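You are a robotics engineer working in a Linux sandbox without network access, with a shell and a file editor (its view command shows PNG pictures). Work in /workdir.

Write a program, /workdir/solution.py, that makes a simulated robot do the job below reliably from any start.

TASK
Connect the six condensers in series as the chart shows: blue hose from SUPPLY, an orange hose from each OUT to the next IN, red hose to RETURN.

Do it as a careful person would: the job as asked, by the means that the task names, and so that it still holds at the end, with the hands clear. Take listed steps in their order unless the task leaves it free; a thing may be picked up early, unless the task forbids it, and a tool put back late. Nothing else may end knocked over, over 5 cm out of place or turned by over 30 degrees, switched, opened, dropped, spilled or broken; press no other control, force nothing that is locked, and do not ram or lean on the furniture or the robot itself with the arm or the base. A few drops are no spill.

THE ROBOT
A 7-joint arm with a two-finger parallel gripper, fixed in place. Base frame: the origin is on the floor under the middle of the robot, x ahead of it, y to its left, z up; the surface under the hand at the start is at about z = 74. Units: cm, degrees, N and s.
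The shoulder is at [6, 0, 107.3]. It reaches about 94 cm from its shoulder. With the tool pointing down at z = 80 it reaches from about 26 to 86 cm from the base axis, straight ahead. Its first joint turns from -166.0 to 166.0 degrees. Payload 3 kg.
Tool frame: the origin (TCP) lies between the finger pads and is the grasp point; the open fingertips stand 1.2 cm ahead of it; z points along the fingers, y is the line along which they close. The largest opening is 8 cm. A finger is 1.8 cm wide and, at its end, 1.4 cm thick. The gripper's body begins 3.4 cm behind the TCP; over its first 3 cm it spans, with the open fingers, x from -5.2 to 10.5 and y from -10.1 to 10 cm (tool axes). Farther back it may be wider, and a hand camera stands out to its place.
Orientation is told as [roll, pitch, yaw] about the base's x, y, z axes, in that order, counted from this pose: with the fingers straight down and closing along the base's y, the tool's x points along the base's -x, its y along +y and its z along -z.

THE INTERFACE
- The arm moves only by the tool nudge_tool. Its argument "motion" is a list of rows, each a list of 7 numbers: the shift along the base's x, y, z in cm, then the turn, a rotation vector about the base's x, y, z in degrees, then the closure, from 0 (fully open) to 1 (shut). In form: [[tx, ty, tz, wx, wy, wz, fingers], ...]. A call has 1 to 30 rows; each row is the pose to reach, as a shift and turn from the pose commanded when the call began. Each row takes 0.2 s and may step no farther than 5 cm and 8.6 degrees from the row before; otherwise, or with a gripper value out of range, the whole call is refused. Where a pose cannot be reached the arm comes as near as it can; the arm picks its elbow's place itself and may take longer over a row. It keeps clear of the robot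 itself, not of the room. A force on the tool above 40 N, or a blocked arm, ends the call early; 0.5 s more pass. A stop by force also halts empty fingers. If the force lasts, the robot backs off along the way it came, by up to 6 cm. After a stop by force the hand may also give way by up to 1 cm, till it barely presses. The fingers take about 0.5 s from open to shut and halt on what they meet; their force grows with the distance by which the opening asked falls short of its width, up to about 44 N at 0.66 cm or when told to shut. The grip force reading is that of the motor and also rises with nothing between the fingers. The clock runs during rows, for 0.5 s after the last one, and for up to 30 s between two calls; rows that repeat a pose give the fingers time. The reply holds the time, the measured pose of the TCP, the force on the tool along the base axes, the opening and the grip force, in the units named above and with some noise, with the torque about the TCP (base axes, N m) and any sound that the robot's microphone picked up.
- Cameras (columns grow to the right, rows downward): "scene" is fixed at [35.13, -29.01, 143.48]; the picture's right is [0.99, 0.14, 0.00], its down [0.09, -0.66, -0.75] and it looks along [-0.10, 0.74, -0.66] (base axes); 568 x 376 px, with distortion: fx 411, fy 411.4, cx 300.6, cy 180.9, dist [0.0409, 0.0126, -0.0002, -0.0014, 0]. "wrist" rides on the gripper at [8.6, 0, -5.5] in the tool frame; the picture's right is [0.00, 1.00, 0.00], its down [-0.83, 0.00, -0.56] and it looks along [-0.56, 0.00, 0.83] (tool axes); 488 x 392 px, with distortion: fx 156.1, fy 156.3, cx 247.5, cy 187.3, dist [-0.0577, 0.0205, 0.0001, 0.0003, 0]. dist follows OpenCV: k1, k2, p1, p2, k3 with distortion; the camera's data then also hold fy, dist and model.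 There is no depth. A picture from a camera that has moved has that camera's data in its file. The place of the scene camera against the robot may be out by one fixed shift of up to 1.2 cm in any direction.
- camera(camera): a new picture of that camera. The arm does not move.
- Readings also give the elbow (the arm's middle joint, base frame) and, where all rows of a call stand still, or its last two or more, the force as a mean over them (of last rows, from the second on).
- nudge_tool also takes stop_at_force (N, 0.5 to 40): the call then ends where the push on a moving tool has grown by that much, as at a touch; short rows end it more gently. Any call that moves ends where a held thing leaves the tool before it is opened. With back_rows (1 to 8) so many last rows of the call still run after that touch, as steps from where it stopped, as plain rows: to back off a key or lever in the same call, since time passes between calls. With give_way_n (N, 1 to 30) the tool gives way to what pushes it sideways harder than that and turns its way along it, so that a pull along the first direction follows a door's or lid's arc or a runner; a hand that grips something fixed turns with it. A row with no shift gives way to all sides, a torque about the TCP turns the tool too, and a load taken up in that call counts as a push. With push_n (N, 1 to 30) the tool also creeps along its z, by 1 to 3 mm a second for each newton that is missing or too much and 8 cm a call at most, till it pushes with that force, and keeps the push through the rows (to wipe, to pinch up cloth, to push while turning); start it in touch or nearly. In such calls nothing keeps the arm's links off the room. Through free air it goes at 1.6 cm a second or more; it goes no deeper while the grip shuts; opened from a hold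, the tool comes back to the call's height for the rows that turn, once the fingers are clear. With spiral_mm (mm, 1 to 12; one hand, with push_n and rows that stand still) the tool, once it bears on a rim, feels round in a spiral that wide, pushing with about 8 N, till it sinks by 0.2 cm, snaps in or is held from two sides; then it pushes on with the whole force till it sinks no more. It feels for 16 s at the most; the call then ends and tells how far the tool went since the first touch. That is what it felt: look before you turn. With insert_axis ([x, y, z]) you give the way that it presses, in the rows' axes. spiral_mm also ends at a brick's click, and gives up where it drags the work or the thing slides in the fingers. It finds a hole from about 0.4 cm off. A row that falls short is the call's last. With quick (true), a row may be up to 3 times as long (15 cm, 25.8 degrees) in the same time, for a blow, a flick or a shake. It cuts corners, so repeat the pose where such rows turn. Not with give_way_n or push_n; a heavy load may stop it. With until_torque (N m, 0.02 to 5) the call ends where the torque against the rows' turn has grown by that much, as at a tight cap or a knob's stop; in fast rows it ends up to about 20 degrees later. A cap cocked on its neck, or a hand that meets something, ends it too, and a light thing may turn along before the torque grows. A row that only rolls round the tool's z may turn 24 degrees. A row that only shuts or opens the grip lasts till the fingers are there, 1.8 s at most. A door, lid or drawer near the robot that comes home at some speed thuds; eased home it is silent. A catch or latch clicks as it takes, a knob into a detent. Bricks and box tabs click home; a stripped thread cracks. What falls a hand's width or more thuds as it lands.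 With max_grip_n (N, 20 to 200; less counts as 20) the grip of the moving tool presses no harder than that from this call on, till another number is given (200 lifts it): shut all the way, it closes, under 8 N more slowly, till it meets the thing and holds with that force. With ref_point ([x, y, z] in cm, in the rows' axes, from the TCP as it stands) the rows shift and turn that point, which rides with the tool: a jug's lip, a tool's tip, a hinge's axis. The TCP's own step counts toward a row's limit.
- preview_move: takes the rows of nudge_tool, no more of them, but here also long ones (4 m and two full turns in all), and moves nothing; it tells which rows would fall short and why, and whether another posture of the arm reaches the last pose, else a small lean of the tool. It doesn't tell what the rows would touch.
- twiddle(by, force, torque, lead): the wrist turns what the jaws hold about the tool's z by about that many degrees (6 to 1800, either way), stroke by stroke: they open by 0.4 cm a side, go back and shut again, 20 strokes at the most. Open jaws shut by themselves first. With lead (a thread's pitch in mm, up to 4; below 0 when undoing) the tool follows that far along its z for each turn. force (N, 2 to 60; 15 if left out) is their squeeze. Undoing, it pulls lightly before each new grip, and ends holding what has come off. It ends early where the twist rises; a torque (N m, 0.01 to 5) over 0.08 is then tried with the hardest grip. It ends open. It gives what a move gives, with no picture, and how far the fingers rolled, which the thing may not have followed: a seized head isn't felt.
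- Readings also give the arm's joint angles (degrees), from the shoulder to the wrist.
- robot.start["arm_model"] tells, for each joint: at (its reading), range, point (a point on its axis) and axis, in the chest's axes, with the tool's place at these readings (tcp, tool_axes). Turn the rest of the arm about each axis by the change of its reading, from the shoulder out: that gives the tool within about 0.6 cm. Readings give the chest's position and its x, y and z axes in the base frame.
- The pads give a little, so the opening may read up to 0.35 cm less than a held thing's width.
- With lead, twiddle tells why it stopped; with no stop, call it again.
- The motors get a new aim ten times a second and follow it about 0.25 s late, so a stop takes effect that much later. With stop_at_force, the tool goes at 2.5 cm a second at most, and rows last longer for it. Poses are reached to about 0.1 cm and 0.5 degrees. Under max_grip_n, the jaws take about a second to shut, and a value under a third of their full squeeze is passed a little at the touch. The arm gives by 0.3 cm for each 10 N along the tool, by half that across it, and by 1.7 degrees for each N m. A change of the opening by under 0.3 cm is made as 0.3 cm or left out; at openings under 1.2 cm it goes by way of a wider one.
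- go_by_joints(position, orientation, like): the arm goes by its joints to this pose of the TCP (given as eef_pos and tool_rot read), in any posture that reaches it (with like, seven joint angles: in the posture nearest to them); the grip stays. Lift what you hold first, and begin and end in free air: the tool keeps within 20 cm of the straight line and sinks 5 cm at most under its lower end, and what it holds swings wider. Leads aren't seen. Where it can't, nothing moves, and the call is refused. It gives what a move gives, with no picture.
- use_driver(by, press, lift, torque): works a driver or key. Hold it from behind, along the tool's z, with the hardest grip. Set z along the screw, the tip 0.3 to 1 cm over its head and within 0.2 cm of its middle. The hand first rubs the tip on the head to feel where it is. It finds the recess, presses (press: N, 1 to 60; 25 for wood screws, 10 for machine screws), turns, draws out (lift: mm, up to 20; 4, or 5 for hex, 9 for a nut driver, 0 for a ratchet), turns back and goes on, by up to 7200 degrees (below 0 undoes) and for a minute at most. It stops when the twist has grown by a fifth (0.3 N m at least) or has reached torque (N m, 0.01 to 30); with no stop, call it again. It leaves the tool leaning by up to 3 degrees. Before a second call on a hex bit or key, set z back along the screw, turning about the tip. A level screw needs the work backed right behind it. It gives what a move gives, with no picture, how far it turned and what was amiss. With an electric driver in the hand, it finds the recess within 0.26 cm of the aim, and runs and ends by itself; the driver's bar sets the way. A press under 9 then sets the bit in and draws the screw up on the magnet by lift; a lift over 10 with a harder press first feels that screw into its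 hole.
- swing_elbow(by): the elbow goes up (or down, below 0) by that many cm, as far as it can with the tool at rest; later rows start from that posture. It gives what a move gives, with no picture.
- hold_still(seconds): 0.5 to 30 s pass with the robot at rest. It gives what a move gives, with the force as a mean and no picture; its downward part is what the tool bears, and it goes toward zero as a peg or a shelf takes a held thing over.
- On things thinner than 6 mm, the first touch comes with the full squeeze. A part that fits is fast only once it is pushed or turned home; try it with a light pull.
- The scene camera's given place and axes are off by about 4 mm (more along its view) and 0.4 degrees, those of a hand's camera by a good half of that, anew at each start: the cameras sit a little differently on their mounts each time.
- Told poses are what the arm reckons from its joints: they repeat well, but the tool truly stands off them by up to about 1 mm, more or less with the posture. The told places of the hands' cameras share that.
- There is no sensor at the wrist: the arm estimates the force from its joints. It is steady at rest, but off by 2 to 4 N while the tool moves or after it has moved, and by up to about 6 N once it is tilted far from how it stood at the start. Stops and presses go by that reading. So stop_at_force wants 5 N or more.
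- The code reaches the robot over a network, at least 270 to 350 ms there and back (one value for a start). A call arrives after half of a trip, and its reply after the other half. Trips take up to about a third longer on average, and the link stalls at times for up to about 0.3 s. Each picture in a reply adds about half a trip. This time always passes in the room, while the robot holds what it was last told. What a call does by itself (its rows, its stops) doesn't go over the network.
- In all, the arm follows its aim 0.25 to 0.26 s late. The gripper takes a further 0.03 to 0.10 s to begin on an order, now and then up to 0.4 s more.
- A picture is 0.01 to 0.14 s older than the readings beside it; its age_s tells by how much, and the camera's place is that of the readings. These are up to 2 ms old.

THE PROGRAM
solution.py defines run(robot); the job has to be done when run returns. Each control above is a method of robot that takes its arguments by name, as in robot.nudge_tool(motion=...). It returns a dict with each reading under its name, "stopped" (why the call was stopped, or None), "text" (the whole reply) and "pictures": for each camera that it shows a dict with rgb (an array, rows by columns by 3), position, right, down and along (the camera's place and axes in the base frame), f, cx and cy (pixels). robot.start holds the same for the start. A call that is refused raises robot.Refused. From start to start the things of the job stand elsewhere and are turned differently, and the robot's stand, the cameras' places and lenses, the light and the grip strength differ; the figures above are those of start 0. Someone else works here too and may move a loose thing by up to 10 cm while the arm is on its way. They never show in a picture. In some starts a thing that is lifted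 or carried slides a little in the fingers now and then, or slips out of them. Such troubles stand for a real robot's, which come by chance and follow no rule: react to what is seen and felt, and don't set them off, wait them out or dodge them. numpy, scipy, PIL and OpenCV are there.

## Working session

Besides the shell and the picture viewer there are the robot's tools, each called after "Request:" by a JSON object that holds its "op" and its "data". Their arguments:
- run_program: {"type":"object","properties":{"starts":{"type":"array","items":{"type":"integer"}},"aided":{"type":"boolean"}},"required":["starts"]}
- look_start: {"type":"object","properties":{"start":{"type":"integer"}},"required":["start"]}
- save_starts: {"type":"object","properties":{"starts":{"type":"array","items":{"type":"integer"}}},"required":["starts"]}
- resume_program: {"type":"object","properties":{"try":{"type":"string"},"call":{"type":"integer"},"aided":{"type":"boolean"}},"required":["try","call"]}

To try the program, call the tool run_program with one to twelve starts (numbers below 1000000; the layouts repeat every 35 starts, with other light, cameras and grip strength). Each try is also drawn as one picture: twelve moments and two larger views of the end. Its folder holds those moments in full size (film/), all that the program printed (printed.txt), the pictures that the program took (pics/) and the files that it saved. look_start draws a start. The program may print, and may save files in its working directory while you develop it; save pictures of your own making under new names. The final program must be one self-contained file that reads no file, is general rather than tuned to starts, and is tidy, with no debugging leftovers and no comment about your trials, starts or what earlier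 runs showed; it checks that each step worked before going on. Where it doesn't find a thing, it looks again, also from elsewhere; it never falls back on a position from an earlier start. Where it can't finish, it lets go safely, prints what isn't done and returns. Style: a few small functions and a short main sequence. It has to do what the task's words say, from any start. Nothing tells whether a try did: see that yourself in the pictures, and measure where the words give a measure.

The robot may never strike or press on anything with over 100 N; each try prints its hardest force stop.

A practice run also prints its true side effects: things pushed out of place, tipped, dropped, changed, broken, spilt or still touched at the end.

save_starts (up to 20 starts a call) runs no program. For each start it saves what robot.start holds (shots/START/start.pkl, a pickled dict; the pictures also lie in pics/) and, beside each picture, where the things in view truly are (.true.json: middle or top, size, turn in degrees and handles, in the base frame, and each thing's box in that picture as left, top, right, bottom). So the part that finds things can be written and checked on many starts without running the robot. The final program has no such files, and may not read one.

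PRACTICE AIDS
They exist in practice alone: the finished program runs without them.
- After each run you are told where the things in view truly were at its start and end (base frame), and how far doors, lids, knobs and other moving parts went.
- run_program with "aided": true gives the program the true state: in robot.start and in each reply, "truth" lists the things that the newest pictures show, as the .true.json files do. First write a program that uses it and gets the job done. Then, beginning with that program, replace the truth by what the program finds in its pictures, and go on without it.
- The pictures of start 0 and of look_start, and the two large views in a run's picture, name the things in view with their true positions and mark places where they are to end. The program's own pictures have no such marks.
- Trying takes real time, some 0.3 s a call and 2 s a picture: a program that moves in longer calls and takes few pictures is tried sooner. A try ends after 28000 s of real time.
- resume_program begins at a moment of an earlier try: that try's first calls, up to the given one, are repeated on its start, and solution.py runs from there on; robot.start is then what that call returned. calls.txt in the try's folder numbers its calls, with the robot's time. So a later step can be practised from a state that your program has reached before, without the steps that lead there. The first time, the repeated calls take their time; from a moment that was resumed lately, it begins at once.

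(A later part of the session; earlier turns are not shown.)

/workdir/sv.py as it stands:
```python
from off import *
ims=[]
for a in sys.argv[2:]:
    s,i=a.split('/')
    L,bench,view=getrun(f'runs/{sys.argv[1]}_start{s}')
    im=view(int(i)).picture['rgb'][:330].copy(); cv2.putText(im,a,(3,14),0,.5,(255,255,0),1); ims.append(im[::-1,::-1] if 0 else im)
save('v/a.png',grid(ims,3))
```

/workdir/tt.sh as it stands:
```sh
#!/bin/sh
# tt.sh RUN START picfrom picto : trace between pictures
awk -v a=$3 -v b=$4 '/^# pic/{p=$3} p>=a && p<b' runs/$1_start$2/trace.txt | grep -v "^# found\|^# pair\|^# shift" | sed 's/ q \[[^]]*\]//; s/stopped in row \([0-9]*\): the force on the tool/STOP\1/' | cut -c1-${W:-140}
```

View /workdir/v/a.png

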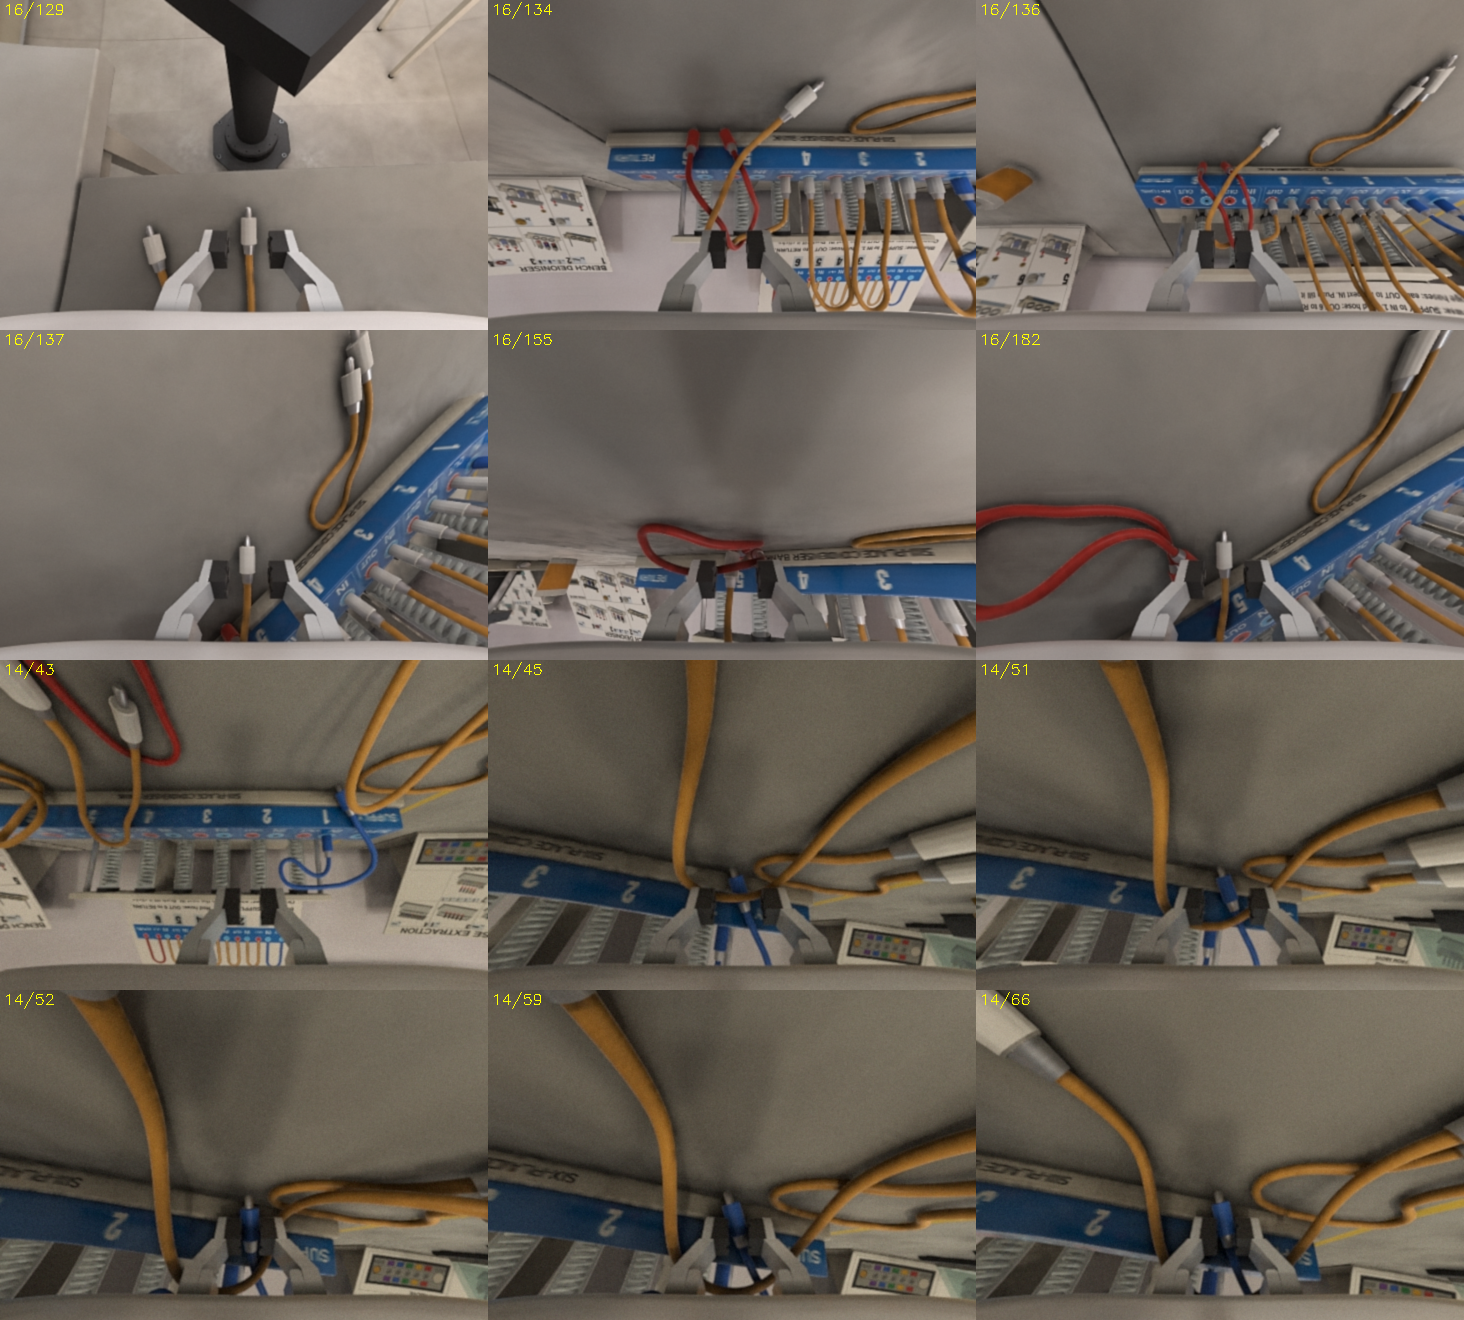

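```bash
cd /workdir; for s in 14 16; do echo == $s; awk '/^# pic/{p=$3} p<50 && /^# (choices|drag|free place|pair|LINK)/{print p, $0}' runs/027_start$s/trace.txt | cut -c1-170; done; python3 sv.py 027 14/8 14/14 14/20 14/26 14/32 14/35 16/8 16/14 16/20 16/26 16/32 16/44
```

```text
== 14
6 # LINK 0
12 # pair [48.4, -22.3, -4.2] [52.6, -21.2, -4.2] -0.29
12 # pair [-2.1, -14.4, -4.1] [-6.3, -13.0, -4.2] -0.45
12 # pair [27.4, -14.3, -4.1] [23.5, -12.4, -4.1] -0.5
12 # pair [3.4, -13.1, -4.1] [7.8, -12.6, -4.2] -0.5
12 # pair [43.2, -11.7, -4.1] [38.8, -12.2, -4.2] -0.55
12 # pair [20.0, -22.8, -4.2] [24.4, -23.4, -4.2] -0.23
12 # pair [13.2, -13.6, -4.2] [17.0, -11.7, -4.2] -0.27
12 # choices [(2.32, False, [13.0, -14.0, -4.0])]
12 # free place [2.47, -5.22, -0.3, -9.37, 0.0]
12 # drag 0.12 [7.8, -12.63, -4.15] 0.67 [7.5, -22.0, -3.55] 2.6
18 # pair [7.1, -21.9, -4.1] [1.5, -20.8, -4.1] -0.21
18 # pair [48.4, -22.3, -4.2] [52.6, -21.2, -4.2] -0.28
18 # pair [-2.2, -14.4, -4.1] [-6.3, -13.0, -4.1] -0.44
18 # pair [27.4, -14.3, -4.2] [23.5, -12.4, -4.1] -0.49
18 # pair [43.2, -11.7, -4.1] [38.8, -12.2, -4.2] -0.55
18 # pair [20.0, -22.8, -4.3] [24.4, -23.5, -4.3] -0.23
18 # pair [13.2, -13.6, -4.2] [17.0, -11.7, -4.2] -0.33
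18 # choices [(2.32, False, [13.0, -14.0, -4.0])]
18 # free place [2.45, 7.15, 0.41, -2.13, 0.0]
18 # drag 0.12 [7.09, -21.87, -4.09] 0.77 [7.51, -23.91, -3.5] 2.6
24 # pair [6.8, -23.9, -4.1] [0.8, -22.4, -4.1] -0.19
24 # pair [48.3, -22.3, -4.2] [52.6, -21.2, -4.2] -0.3
24 # pair [-2.2, -14.4, -4.2] [-6.3, -13.0, -4.2] -0.46
24 # pair [27.4, -14.3, -4.2] [23.5, -12.4, -4.1] -0.52
24 # pair [43.2, -11.7, -4.1] [38.8, -12.2, -4.2] -0.53
24 # pair [20.0, -22.8, -4.2] [24.4, -23.4, -4.2] -0.24
24 # pair [17.0, -11.7, -4.2] [13.2, -13.6, -4.2] -0.3
24 # choices [(2.45, False, [17.0, -12.0, -4.0])]
24 # free place [2.35, 10.98, 0.74, -0.09, 0.0]
24 # drag 0.12 [6.76, -23.91, -4.14] 0.78 [7.51, -23.91, -3.55] 2.6
30 # pair [7.0, -23.9, -4.2] [0.8, -22.4, -4.1] -0.18
30 # pair [48.4, -22.3, -4.2] [52.6, -21.2, -4.2] -0.32
30 # pair [-2.2, -14.4, -4.2] [-6.4, -13.0, -4.2] -0.46
30 # pair [27.4, -14.3, -4.1] [23.5, -12.4, -4.1] -0.5
30 # pair [43.2, -11.7, -4.1] [38.8, -12.2, -4.2] -0.5
30 # pair [20.0, -22.8, -4.2] [24.4, -23.4, -4.2] -0.24
30 # pair [17.0, -11.7, -4.2] [13.2, -13.6, -4.2] -0.3
30 # choices [(2.46, False, [17.0, -12.0, -4.0])]
30 # free place [1.28, -12.53, -0.5, -4.81, 0.0]
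30 # drag 0.15 [17.0, -11.69, -4.19] 0.6 [16.49, -16.49, -3.59] 2.6
36 # pair [7.0, -23.9, -4.1] [0.8, -22.3, -4.1] -0.2
36 # pair [48.3, -22.3, -4.2] [52.6, -21.2, -4.2] -0.3
36 # pair [-2.2, -14.4, -4.1] [-6.3, -13.0, -4.1] -0.47
36 # pair [27.4, -14.3, -4.1] [23.4, -12.4, -4.1] -0.5
36 # pair [43.2, -11.7, -4.1] [38.8, -12.2, -4.2] -0.51
36 # pair [20.0, -22.8, -4.2] [24.4, -23.4, -4.2] -0.52
36 # pair [16.5, -16.6, -4.2] [10.2, -16.7, -4.2] -0.22
36 # choices [(2.41, False, [16.0, -17.0, -4.0]), (1.28, True, [16.0, -17.0, -4.0])]
== 16
6 # LINK 0
12 # pair [-8.9, -21.1, -4.1] [-13.2, -20.2, -4.1] -0.3
12 # pair [47.4, -19.9, -4.1] [43.3, -21.7, -4.1] -0.45
12 # pair [14.2, -14.7, -4.1] [9.9, -14.1, -4.1] -0.49
12 # pair [39.7, -11.8, -4.1] [36.2, -14.4, -4.1] -0.77
12 # pair [0.8, -21.8, -4.1] [-3.3, -20.1, -4.1] -0.79
12 # pair [23.6, -11.9, -4.1] [27.9, -13.0, -4.1] -0.22
12 # pair [5.6, -12.5, -4.1] [1.3, -13.0, -4.1] -0.09
12 # choices [(2.61, False, [6.0, -13.0, -4.0])]
12 # free place [2.21, -5.71, 10.75, -9.03, 0.0]
12 # drag 1.64 [1.25, -12.97, -4.06] 0.64 [12.0, -22.0, -3.27] 2.0
18 # pair [-8.9, -21.1, -4.1] [-13.2, -20.2, -4.1] -0.31
18 # pair [0.8, -21.8, -4.1] [-3.3, -20.1, -4.1] -0.34
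18 # pair [47.4, -19.9, -4.1] [43.3, -21.7, -4.1] -0.43
18 # pair [39.8, -11.8, -4.1] [36.3, -14.4, -4.1] -0.78
18 # pair [11.8, -20.2, -3.8] [10.6, -18.5, -3.9] -0.13
18 # choices [(3.23, False, [12.0, -20.0, -4.0])]
18 # free place [0.14, 20.96, 0.25, 0.17, 0.0]
18 # drag 1.08 [11.75, -20.17, -3.8] 0.71 [12.2, -20.39, -3.01] 3.52
24 # pair [-8.9, -21.1, -4.1] [-13.2, -20.2, -4.0] -0.33
24 # pair [43.3, -21.7, -4.1] [47.4, -19.9, -4.1] -0.43
24 # pair [14.2, -14.7, -4.1] [12.7, -16.2, -4.0] -0.48
24 # pair [0.7, -21.8, -4.1] [-3.3, -20.1, -4.1] -0.52
24 # pair [39.7, -11.8, -4.1] [36.2, -14.4, -4.1] -0.78
24 # pair [28.0, -13.0, -4.1] [23.6, -11.9, -4.1] -0.25
24 # pair [10.6, -19.2, -3.8] [9.1, -19.7, -4.1] -0.11
24 # choices [(3.59, False, [11.0, -19.0, -4.0])]
24 # free place [1.49, -12.17, -1.63, -4.26, 0.0]
24 # drag 1.47 [8.4, -16.71, -2.72] 0.0 [7.53, -20.91, -2.43] 2.6
30 # pair [-8.9, -21.1, -4.0] [-13.2, -20.2, -4.0] -0.3
30 # pair [43.3, -21.7, -4.1] [47.4, -19.9, -4.1] -0.43
30 # pair [14.2, -14.7, -4.1] [12.7, -16.2, -4.1] -0.48
30 # pair [0.7, -21.7, -4.1] [-3.3, -20.1, -4.1] -0.71
30 # pair [39.7, -11.8, -4.1] [36.2, -14.4, -4.1] -0.8
30 # pair [27.9, -13.0, -4.1] [23.6, -11.9, -4.1] -0.22
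30 # pair [10.6, -22.4, -4.1] [8.5, -23.3, -3.9] -0.1
30 # choices [(2.56, False, [11.0, -22.0, -4.0])]
30 # free place [1.12, -7.71, 2.93, 0.37, 0.0]
30 # drag 1.44 [10.57, -22.37, -4.14] 0.72 [13.51, -22.01, -3.24] 3.72
36 # pair [-8.8, -21.1, -4.1] [-13.2, -20.2, -4.0] -0.3
36 # pair [43.3, -21.6, -4.1] [47.3, -19.9, -4.1] -0.44
36 # pair [14.2, -14.7, -4.1] [12.7, -16.2, -4.1] -0.44
36 # pair [0.7, -21.8, -4.1] [-3.3, -20.1, -4.1] -0.62
36 # pair [39.7, -11.8, -4.1] [36.2, -14.4, -4.1] -0.79
36 # pair [23.6, -11.9, -4.1] [27.9, -13.0, -4.1] -0.22
36 # pair [11.9, -22.7, -3.9] [13.0, -21.7, -4.1] -0.12
36 # choices [(3.7, False, [12.0, -23.0, -4.0])]
36 # free place [1.45, -41.84, 4.64, -1.28, 0.0]
36 # drag 1.55 [9.05, -20.91, -2.76] 0.0 [15.62, -20.78, -2.76] 2.6
42 # pair [-8.9, -21.1, -4.1] [-13.2, -20.2, -4.1] -0.31
42 # pair [0.7, -21.8, -4.1] [-3.3, -20.1, -4.1] -0.35
42 # pair [47.3, -19.9, -4.1] [43.3, -21.7, -4.1] -0.45
42 # pair [12.7, -16.2, -4.1] [14.2, -14.7, -4.1] -0.62
42 # pair [39.7, -11.8, -4.1] [36.2, -14.4, -4.1] -0.75
42 # pair [28.0, -13.0, -4.1] [23.8, -12.1, -4.1] -0.29
42 # pair [19.6, -21.9, -3.8] [18.0, -21.6, -4.1] -0.13
42 # choices [(3.91, False, [20.0, -22.0, -4.0])]
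42 # free place [0.57, 5.45, 0.01, -0.4, 0.0]
42 # drag 1.52 [17.9, -17.48, -2.02] 0.0 [17.51, -17.9, -2.02] 2.6
48 # pair [-8.9, -21.1, -4.1] [-13.2, -20.2, -4.1] -0.32
48 # pair [0.7, -21.8, -4.1] [-3.4, -20.1, -4.1] -0.33
48 # pair [47.4, -19.9, -4.1] [43.3, -21.7, -4.1] -0.43
48 # pair [12.7, -16.2, -4.1] [14.2, -14.7, -4.0] -0.65
48 # pair [39.7, -11.8, -4.1] [36.2, -14.4, -4.1] -0.76
48 # pair [19.1, -22.5, -3.9] [15.9, -21.4, -4.1] -0.11
48 # choices [(3.59, False, [19.0, -22.0, -4.0]), (4.04, True, [19.0, -22.0, -4.0]), (3.25, True, [16.0, -21.0, -4.0])]
```

View /workdir/v/a.png

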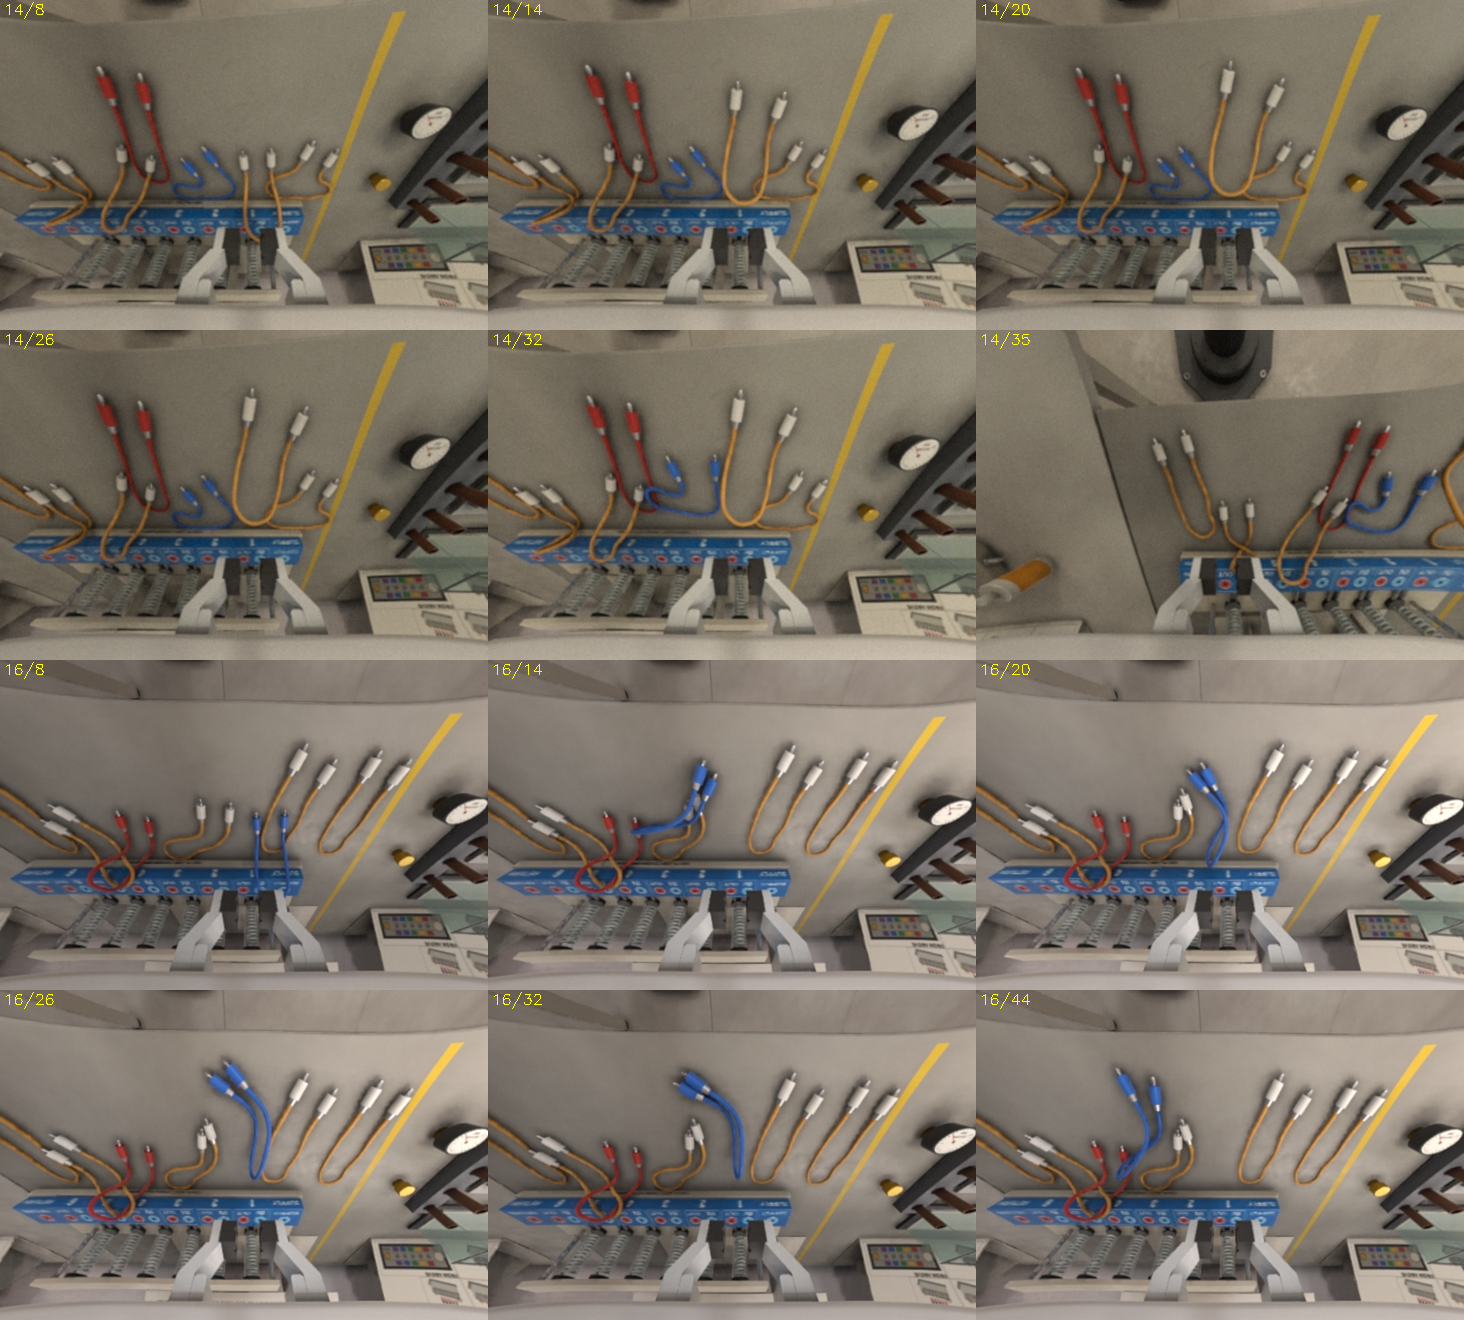

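```bash
cd /workdir; awk '/^# pic/{p=$3} p>=127 && p<130 && /^# (choices|drag|free place|pair|LINK|found)/{print p, $0}' runs/027_start16/trace.txt | cut -c1-170;  W=130 ./tt.sh 027 10 126 135 | grep -v "^# pic\|g 1.[23]" | head -50; python3 sv.py 027 16/125 16/126 10/126 10/130 10/134 10/156 44/179 44/181 44/184 44/186 44/187 44/192
```

```text
128 # found 0 [14.1, -14.6, -4.2] [-0.2, -1.0, -0.0] 0.75
128 # found 0 [37.1, -22.0, -4.1] [-0.1, -1.0, 0.1] 0.82
128 # found 0 [45.2, -20.9, -4.0] [0.2, -1.0, 0.1] 0.82
128 # found 0 [12.7, -16.2, -4.1] [0.2, -1.0, -0.0] 0.74
128 # found 0 [42.6, -7.7, 0.3] [1.0, -0.1, 0.2] 0.42
128 # found 0 [37.1, -22.0, -4.1] [-0.0, -1.0, 0.1] 0.82
128 # found 0 [14.3, -14.6, -4.2] [-0.1, -1.0, -0.1] 0.69
128 # found 0 [44.6, -21.0, -3.2] [0.1, -0.9, 0.3] 0.48
128 # found 0 [37.0, -22.0, -3.8] [-0.1, -1.0, 0.2] 0.72
128 # found 0 [12.6, -16.1, -3.8] [0.1, -1.0, 0.2] 0.54
128 # found 0 [42.5, -7.7, 0.4] [1.0, -0.1, 0.3] 0.43
128 # found 1 [27.8, -12.9, -4.1] [-0.7, -0.7, 0.0] 0.65
128 # found 1 [26.5, -10.6, -4.2] [-0.8, -0.6, -0.0] 0.63
128 # found 1 [27.8, -13.0, -4.0] [-0.7, -0.7, 0.1] 0.63
128 # pair [37.1, -22.0, -4.1] [45.2, -20.9, -4.0] -0.32
128 # pair [14.1, -14.7, -4.1] [12.7, -16.2, -4.0] -0.46
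128 # pair [27.8, -12.9, -4.1] [26.5, -10.5, -4.1] -0.19
128 # choices [(3.63, False, [37.0, -22.0, -4.0]), (2.0, True, [37.0, -22.0, -4.0]), (2.54, True, [45.0, -21.0, -4.0]), (3.81, False, [14.0, -15.0, -4.0])]
# close [38.98, -12.16, -3.97] [-0.84, 0.48, -0.24] -> [38.84, -12.26, -3.95] [-0.89, 0.45, -0.08] [38.69, -12.16, -3.91] 0.85
t 1335.0 [39.13, -12.81, -1.3] e 0.09 0.3 F [2, 0, 1] g 2.56 0  
t 1336.5 [39.19, -12.65, -2.37] e 0.07 0.0 F [1, 0, 1] g 2.56 0  
t 1339.3 [39.32, -12.61, -3.06] e 0.45 0.1 F [1, 1, 2] g 2.56 0  STOP10 changed by as much as was asked; the commanded pose now li
# touch 0.05
t 1340.6 [39.31, -12.63, -2.95] e 0.01 0.1 F [1, 1, 1] g 2.56 0  
t 1346.5 [39.32, -12.61, -2.95] e 0.02 0.2 F [0, 1, 1] g 1.52 20  
t 1348.2 [39.32, -12.61, -2.94] e 0.01 0.1 F [0, 2, 1] g 2.64 0  
t 1350.4 [38.34, -13.21, 4.93] e 0.05 0.1 F [0, -1, 0] g 2.64 0  
t 1351.8 [38.35, -13.26, 12.0] e 0.05 0.2 F [1, 0, 0] g 1.44 0  
# EV J-63>-39
t 1353.5 [38.35, -13.23, 11.98] e 0.03 0.1 F [1, 0, 0] g 1.44 0  
t 1355.9 [35.17, -13.1, 12.02] e 0.03 0.4 F [0, -2, 1] g 1.44 0  
t 1358.4 [32.01, -12.93, 11.96] e 0.09 0.2 F [0, -2, 1] g 1.44 0  
# EV J-63>-58
t 1359.9 [31.98, -13.01, 11.98] e 0.02 0.1 F [1, -3, 1] g 1.44 0  
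t 1361.0 [31.98, -10.17, 11.96] e 0.04 0.3 F [2, -3, 0] g 1.44 0  
t 1362.3 [31.99, -10.18, 12.12] e 0.12 0.2 F [2, -3, 0] g 1.44 0  
t 1364.5 [39.01, -6.1, 11.95] e 0.08 0.0 F [2, -4, 1] g 1.44 0  
t 1366.7 [46.96, -10.2, 11.99] e 0.05 0.2 F [1, -1, 2] g 1.44 0  
# EV y0/62
# grasp (0.85, [39.69, -12.46, -3.03], [-0.2, 0.21, -0.96], [0.25, 0.02, -0.97], 2.6, True)
t 1373.0 [46.95, -12.96, 11.98] e 0.04 0.2 F [1, 0, 0] g 2.64 0  
t 1375.5 [42.51, -13.02, 12.04] e 0.07 0.4 F [3, -1, -1] g 2.64 0  
t 1378.1 [37.87, -12.96, 11.96] e 0.09 0.4 F [2, 1, -1] g 2.64 0  
# EV J-39>-14
t 1379.4 [37.96, -12.96, 12.01] e 0.05 0.3 F [1, -1, 0] g 2.64 0  
# EV J-63>-14
t 1380.4 [37.92, -12.97, 12.01] e 0.04 0.3 F [1, -1, 0] g 2.64 0  
t 1381.9 [37.94, -12.67, 3.68] e 0.08 0.3 F [0, -1, 0] g 2.64 0  
t 1384.6 [38.98, -12.53, -0.04] e 0.10 0.2 F [2, 0, 0] g 2.64 0  
# close [39.24, -12.13, -4.05] [-0.89, 0.4, -0.22] -> [39.16, -12.23, -4.09] [-0.91, 0.4, -0.1] [39.12, -12.24, -4.1] 0.78
t 1387.0 [39.43, -12.69, -1.4] e 0.05 0.3 F [1, 1, 0] g 2.64 0  
t 1388.5 [39.68, -12.6, -2.49] e 0.09 0.0 F [0, 0, 0] g 2.64 0  
t 1391.2 [39.7, -12.66, -3.1] e 0.56 0.0 F [1, 0, 0] g 2.64 0  STOP9 changed by as much as was asked; the commanded pose now lies 
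# touch -0.05
t 1392.5 [39.69, -12.66, -2.99] e 0.02 0.0 F [0, -1, -1] g 2.64 0  
t 1398.3 [39.68, -12.66, -3.03] e 0.04 0.0 F [0, -1, -1] g 1.72 20  
t 1399.8 [39.68, -12.66, -3.03] e 0.01 0.0 F [0, -1, -1] g 2.64 0  
t 1402.0 [38.47, -13.24, 4.87] e 0.07 0.0 F [0, 0, 0] g 2.64 0  
t 1406.2 [32.35, -10.06, 11.98] e 0.13 0.2 F [3, -2, -1] g 1.44 0  
t 1407.4 [32.21, -10.12, 11.99] e 0.03 0.2 F [2, -2, 0] g 1.44 0  
# EV J-41>-38
t 1409.0 [32.28, -10.13, 12.01] e 0.04 0.2 F [1, -2, 1] g 1.44 0  
# EV J-63>-58
t 1410.6 [32.26, -10.13, 12.01] e 0.03 0.2 F [1, -1, 1] g 1.44 0  
t 1412.8 [39.24, -6.14, 11.96] e 0.04 0.2 F [2, -1, 0] g 1.44 0  
t 1415.0 [47.23, -10.18, 12.0] e 0.05 0.1 F [0, -1, 0] g 1.44 0  
# EV y33/56
# grasp (1.28, [40.21, -11.9, -2.95], [-0.37, 0.09, -0.92], [0.21, 0.14, -0.97], 3.57, True)
```

View /workdir/v/a.png

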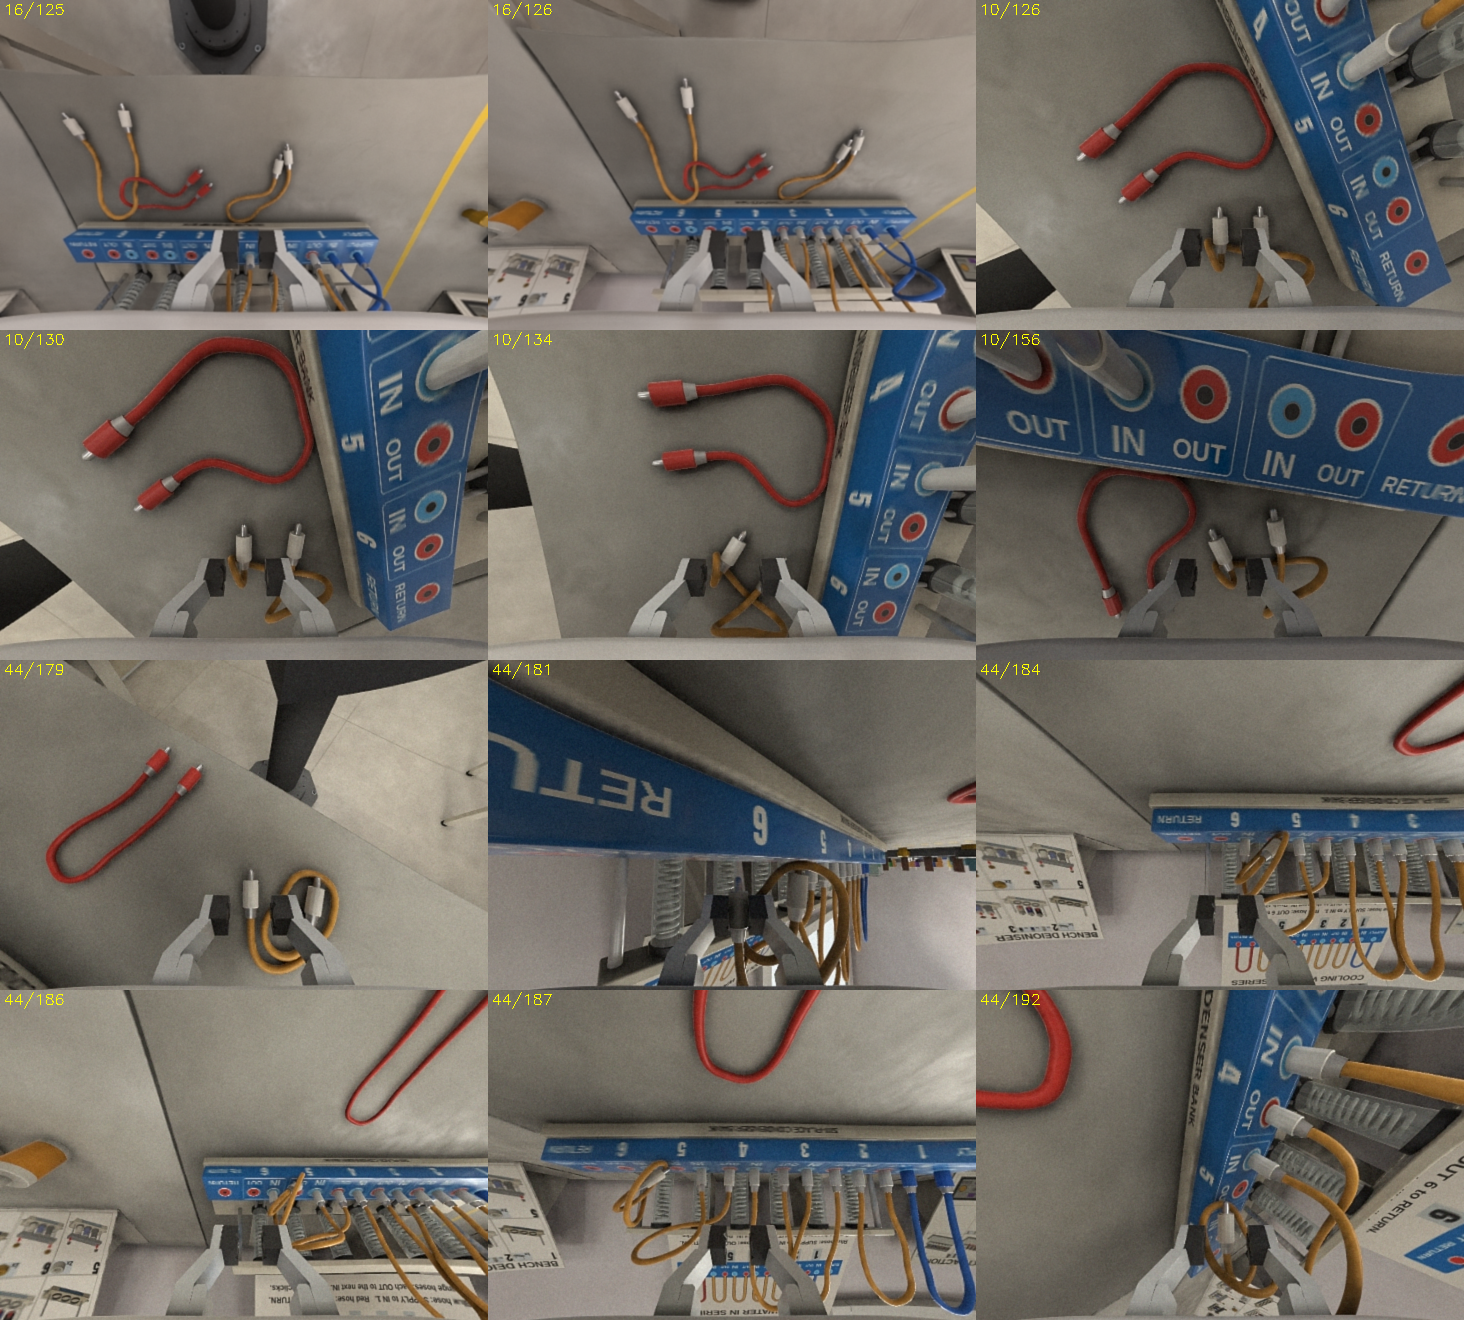

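```bash
cd /workdir; for f in runs/027_start{44,10} runs/026_start{44,36}; do echo == $f; grep -B5 "EV nospin" $f/trace.txt | sed 's/stopped in row \([0-9]*\): the force on the tool/STOP\1/' | cut -c1-150; done; W=150 ./tt.sh 027 44 192 193 | head -22
```

```text
== runs/027_start44
t 1690.2 [40.17, -0.54, 1.92] e 0.36 0.7 F [-4, 0, 2] g 2.07 2 q [19, 53, 12, 105, -51, -24, 16]  
t 1691.8 [39.79, -0.59, 1.93] e 0.38 0.4 F [-6, -3, 2] g 1.22 18 q [18, 53, 12, 105, -52, -24, 16]  
t 1693.7 [39.98, -0.47, 1.79] e 0.14 0.3 F [-9, -2, 5] g 1.22 17 q [-24, 86, 64, 101, -63, 18, -34]  
t 1695.4 [40.0, -0.49, 1.8] e 0.03 0.2 F [0, -1, 3] g 2.01 0 q [-24, 86, 64, 101, -63, 18, -34]  
t 1696.9 [40.39, -0.84, 1.44] e 0.64 9.4 F [-1, -1, 2] g 2.04 0 q [-9, 67, 42, 100, -75, -6, 7]  STOP4 passed its limit at 40 N (the readings are from
# EV nospin
--
t 2480.1 [40.34, -0.98, 2.14] e 0.83 0.6 F [-3, -4, 21] g 1.19 37 q [-24, 84, 63, 102, -63, 17, -33]  
t 2482.3 [40.29, -0.92, 1.69] e 0.93 0.7 F [-3, -2, 24] g 1.19 37 q [-24, 84, 63, 102, -63, 17, -33] snap 
t 2483.5 [40.28, -0.9, 1.7] e 0.16 0.4 F [-2, -1, 7] g 1.19 37 q [-24, 84, 63, 102, -63, 17, -33]  
t 2485.5 [40.29, -0.91, 1.71] e 0.01 0.1 F [-1, -1, 3] g 1.97 0 q [-24, 84, 63, 102, -63, 18, -33]  
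t 2487.4 [39.94, -0.91, 1.55] e 0.35 5.2 F [-1, -1, 1] g 2.01 0 q [5, 58, 25, 100, -71, -17, 21]  STOP5 changed by as much as was asked; the commanded
# EV nospin
--
t 2620.1 [40.02, -0.54, 1.62] e 0.17 0.6 F [-4, -6, 2] g 1.22 19 q [-24, 86, 64, 101, -64, 19, -33]  
t 2621.9 [40.05, -0.56, 1.63] e 0.04 0.4 F [0, -1, 3] g 2.01 0 q [-24, 86, 64, 101, -64, 19, -34]  
t 2623.8 [39.96, -0.49, 1.86] e 0.20 0.5 F [0, -1, 0] g 2.01 0 q [21, 53, 9, 104, -52, -26, 17]  
t 2625.2 [39.75, -0.53, 1.87] e 0.21 0.3 F [-2, -3, 2] g 1.19 18 q [21, 52, 10, 104, -52, -25, 18]  
t 2626.7 [39.81, -0.66, 1.59] e 0.38 18.5 F [1, -4, 1] g 1.19 18 q [1, 61, 30, 98, -79, -13, 23]  STOP3 changed by as much as was asked; the commanded
# EV nospin
== runs/027_start10
t 1894.7 [39.92, -0.59, 1.44] e 0.32 0.3 F [2, 0, 1] g 2.0 0 q [-18, 78, 61, 105, -134, 21, 64]  
t 1896.4 [39.9, -0.64, 1.44] e 0.05 0.2 F [1, 0, 1] g 1.24 15 q [-18, 78, 61, 105, -135, 21, 64]  
t 1898.4 [40.12, -0.51, 1.49] e 0.26 0.5 F [1, -1, -5] g 1.2 21 q [-16, 76, 55, 107, -73, 6, -12]  
t 1900.2 [40.12, -0.52, 1.5] e 0.02 0.3 F [2, 1, 0] g 2.0 0 q [-16, 76, 55, 107, -74, 5, -12]  
t 1901.6 [39.66, -0.76, 1.44] e 0.39 20.1 F [-6, 6, 2] g 2.04 1 q [-6, 65, 42, 106, -76, -7, 6]  STOP2 changed by as much as was asked; the commanded 
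# EV nospin
== runs/026_start44
t 1731.9 [33.04, -0.54, 2.12] e 0.15 0.1 F [-1, -1, 5] g 1.19 37 q [-17, 80, 60, 103, -68, 11, -21]  
t 1733.3 [33.04, -0.56, 2.01] e 0.11 0.1 F [-1, 0, 3] g 1.97 0 q [-17, 80, 60, 103, -68, 11, -21]  
t 1735.2 [32.86, -0.54, 1.74] e 0.09 0.3 F [-2, -1, 1] g 2.01 0 q [34, 50, 4, 109, -39, -29, 14]  
t 1736.8 [32.74, -0.57, 1.73] e 0.13 0.1 F [-3, -2, 1] g 1.22 18 q [33, 50, 4, 109, -39, -29, 14]  
t 1738.6 [32.84, -0.55, 1.54] e 0.35 11.3 F [-12, -2, 4] g 1.26 20 q [5, 62, 32, 98, -82, -13, 23]  STOP5 changed by as much as was asked; the command
# EV nospin
--
t 1889.2 [32.96, -0.66, 1.92] e 0.19 0.3 F [0, -5, 13] g 2.01 1 q [-15, 78, 60, 100, -129, 17, 57]  
t 1890.5 [32.78, -0.69, 1.93] e 0.18 0.3 F [-1, -3, 12] g 1.19 19 q [-15, 78, 60, 100, -129, 18, 57]  
t 1892.4 [32.94, -0.46, 1.88] e 0.22 0.5 F [-8, -5, 16] g 1.22 19 q [-17, 82, 60, 102, -71, 12, -20]  
t 1894.0 [32.96, -0.43, 2.0] e 0.12 0.4 F [0, -1, 6] g 2.01 0 q [-17, 82, 61, 103, -71, 12, -20]  
t 1895.4 [33.16, -0.58, 1.98] e 0.37 18.3 F [-1, 0, 8] g 2.04 1 q [-12, 74, 52, 102, -78, 2, -1]  STOP2 changed by as much as was asked; the commanded
# EV nospin
--
t 2394.9 [33.06, -0.54, 1.75] e 0.21 0.3 F [-2, -1, 2] g 2.01 0 q [-12, 74, 56, 99, -129, 14, 62]  
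t 2396.3 [32.82, -0.58, 1.8] e 0.24 0.2 F [-4, -1, 3] g 1.22 19 q [-12, 74, 57, 99, -129, 14, 62]  
t 2398.2 [32.95, -0.51, 1.79] e 0.17 0.3 F [-8, -3, 5] g 1.22 19 q [-17, 82, 60, 103, -70, 12, -20]  
t 2400.0 [32.95, -0.51, 1.79] e 0.00 0.0 F [-1, 0, 3] g 2.01 0 q [-17, 82, 60, 103, -70, 12, -20]  
t 2401.6 [33.09, -0.84, 1.4] e 0.46 12.9 F [0, -1, 3] g 2.01 0 q [9, 59, 27, 100, -74, -17, 20]  STOP3 passed its limit at 40 N (the readings are from
# EV nospin
--
t 2566.9 [32.89, -0.63, 1.57] e 0.18 0.3 F [-1, -1, 2] g 2.01 0 q [-14, 78, 60, 100, -129, 17, 58]  
t 2568.3 [32.78, -0.63, 1.64] e 0.13 0.3 F [-3, -1, 2] g 1.22 19 q [-14, 78, 60, 100, -128, 17, 57]  
t 2570.1 [33.0, -0.52, 1.62] e 0.18 0.2 F [-6, -1, 1] g 1.22 19 q [-17, 82, 60, 103, -71, 12, -20]  
t 2571.9 [33.0, -0.52, 1.62] e 0.00 0.1 F [-2, -1, 2] g 2.04 0 q [-17, 82, 60, 103, -71, 12, -20]  
t 2573.6 [32.92, -0.84, 1.42] e 0.40 14.0 F [-1, 0, 2] g 2.04 0 q [3, 62, 34, 99, -81, -12, 21]  STOP3 changed by as much as was asked; the commanded 
# EV nospin
== runs/026_start36
t 1667.9 [39.95, -0.69, 1.49] e 0.28 0.4 F [1, 2, 3] g 1.97 0 q [-44, 83, 64, 120, -132, 21, 44]  
t 1669.3 [39.88, -0.7, 1.51] e 0.07 0.3 F [0, 1, 3] g 1.22 19 q [-44, 83, 64, 120, -131, 20, 44]  
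t 1671.2 [40.0, -0.54, 1.57] e 0.22 0.0 F [-2, -4, -3] g 1.22 19 q [-42, 78, 60, 121, -71, 11, -28]  
t 1673.1 [40.0, -0.55, 1.57] e 0.01 0.1 F [1, 1, 1] g 2.02 0 q [-42, 78, 60, 121, -71, 11, -28]  
t 1674.6 [39.85, -0.59, 1.41] e 0.34 17.8 F [-1, 2, 3] g 2.02 0 q [-32, 66, 49, 120, -78, -4, -7]  STOP2 changed by as much as was asked; the commande
# EV nospin
--
t 1821.7 [39.95, -0.53, 1.75] e 0.17 0.3 F [-4, 1, 3] g 1.21 19 q [-43, 79, 60, 121, -73, 13, -27]  
t 1823.5 [39.96, -0.54, 1.75] e 0.01 0.1 F [0, 3, 2] g 2.01 0 q [-43, 79, 61, 121, -73, 13, -27]  
t 1825.5 [40.11, -0.52, 1.74] e 0.26 0.3 F [0, 1, 2] g 2.01 0 q [-43, 81, 63, 119, -134, 19, 48]  
t 1827.0 [39.84, -0.58, 1.78] e 0.28 0.3 F [-2, 1, 3] g 1.22 18 q [-43, 81, 63, 119, -134, 19, 48]  
t 1828.8 [39.86, -0.61, 1.75] e 0.28 9.6 F [0, 3, 3] g 1.22 18 q [-26, 63, 44, 113, -106, -10, 27]  STOP5 changed by as much as was asked; the command
# EV nospin
# pic 192 wall 3777
# close [37.22, -3.37, 1.92] [-0.67, 0.36, -0.65] -> [37.13, -3.23, 1.9] [-0.69, 0.35, -0.63] [37.28, -3.17, 1.87] 0.76
t 1816.8 [36.15, -4.72, 3.25] e 0.08 0.3 F [-2, 0, 1] g 2.62 0  
t 1818.2 [36.93, -4.01, 2.63] e 0.07 0.0 F [-2, 0, 2] g 2.62 0  
t 1819.7 [37.43, -3.63, 2.4] e 0.05 0.1 F [-2, 0, 2] g 2.62 0  
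t 1821.7 [37.45, -3.61, 2.4] e 0.03 0.1 F [-2, 0, 2] g 0.0 3  
t 1823.3 [37.44, -3.62, 2.41] e 0.01 0.0 F [-2, 0, 2] g 2.58 0  
t 1825.3 [31.94, -8.33, 5.71] e 0.06 0.0 F [-1, -1, 0] g 2.58 0  
# EV unplug
t 1827.8 [36.04, -6.3, 1.76] e 0.09 0.3 F [-1, -1, -1] g 2.58 0  
t 1830.9 [38.34, -1.99, 1.75] e 0.45 0.8 F [-9, -11, -1] g 2.62 1  
t 1832.5 [38.77, -1.34, 2.16] e 0.93 0.9 F [-4, -8, 4] g 2.62 2  STOP4 changed by as much as was asked; the commanded pose now lies on the row's line,
t 1835.5 [38.61, -1.57, 2.24] e 0.29 1.2 F [-2, -3, -1] g 3.6 0  
t 1837.7 [35.06, -8.24, 1.83] e 0.66 2.3 F [0, -1, 0] g 3.6 0  
t 1840.3 [28.73, -10.49, 7.33] e 0.18 0.4 F [-1, -1, 1] g 1.33 0  
t 1842.3 [28.82, -10.53, 7.61] e 0.12 0.3 F [-1, 0, 1] g 1.33 0  
# EV J-9>-9
t 1844.6 [28.76, -10.49, 7.47] e 0.05 0.2 F [-1, 0, 0] g 1.33 0  
# EV J-36>-37
t 1849.2 [28.73, -10.46, 7.47] e 0.08 0.4 F [-2, 0, 1] g 1.33 0  
# EV J-63>-61
t 1850.8 [28.72, -10.47, 7.53] e 0.09 0.4 F [-2, 0, 0] g 1.33 0  
```

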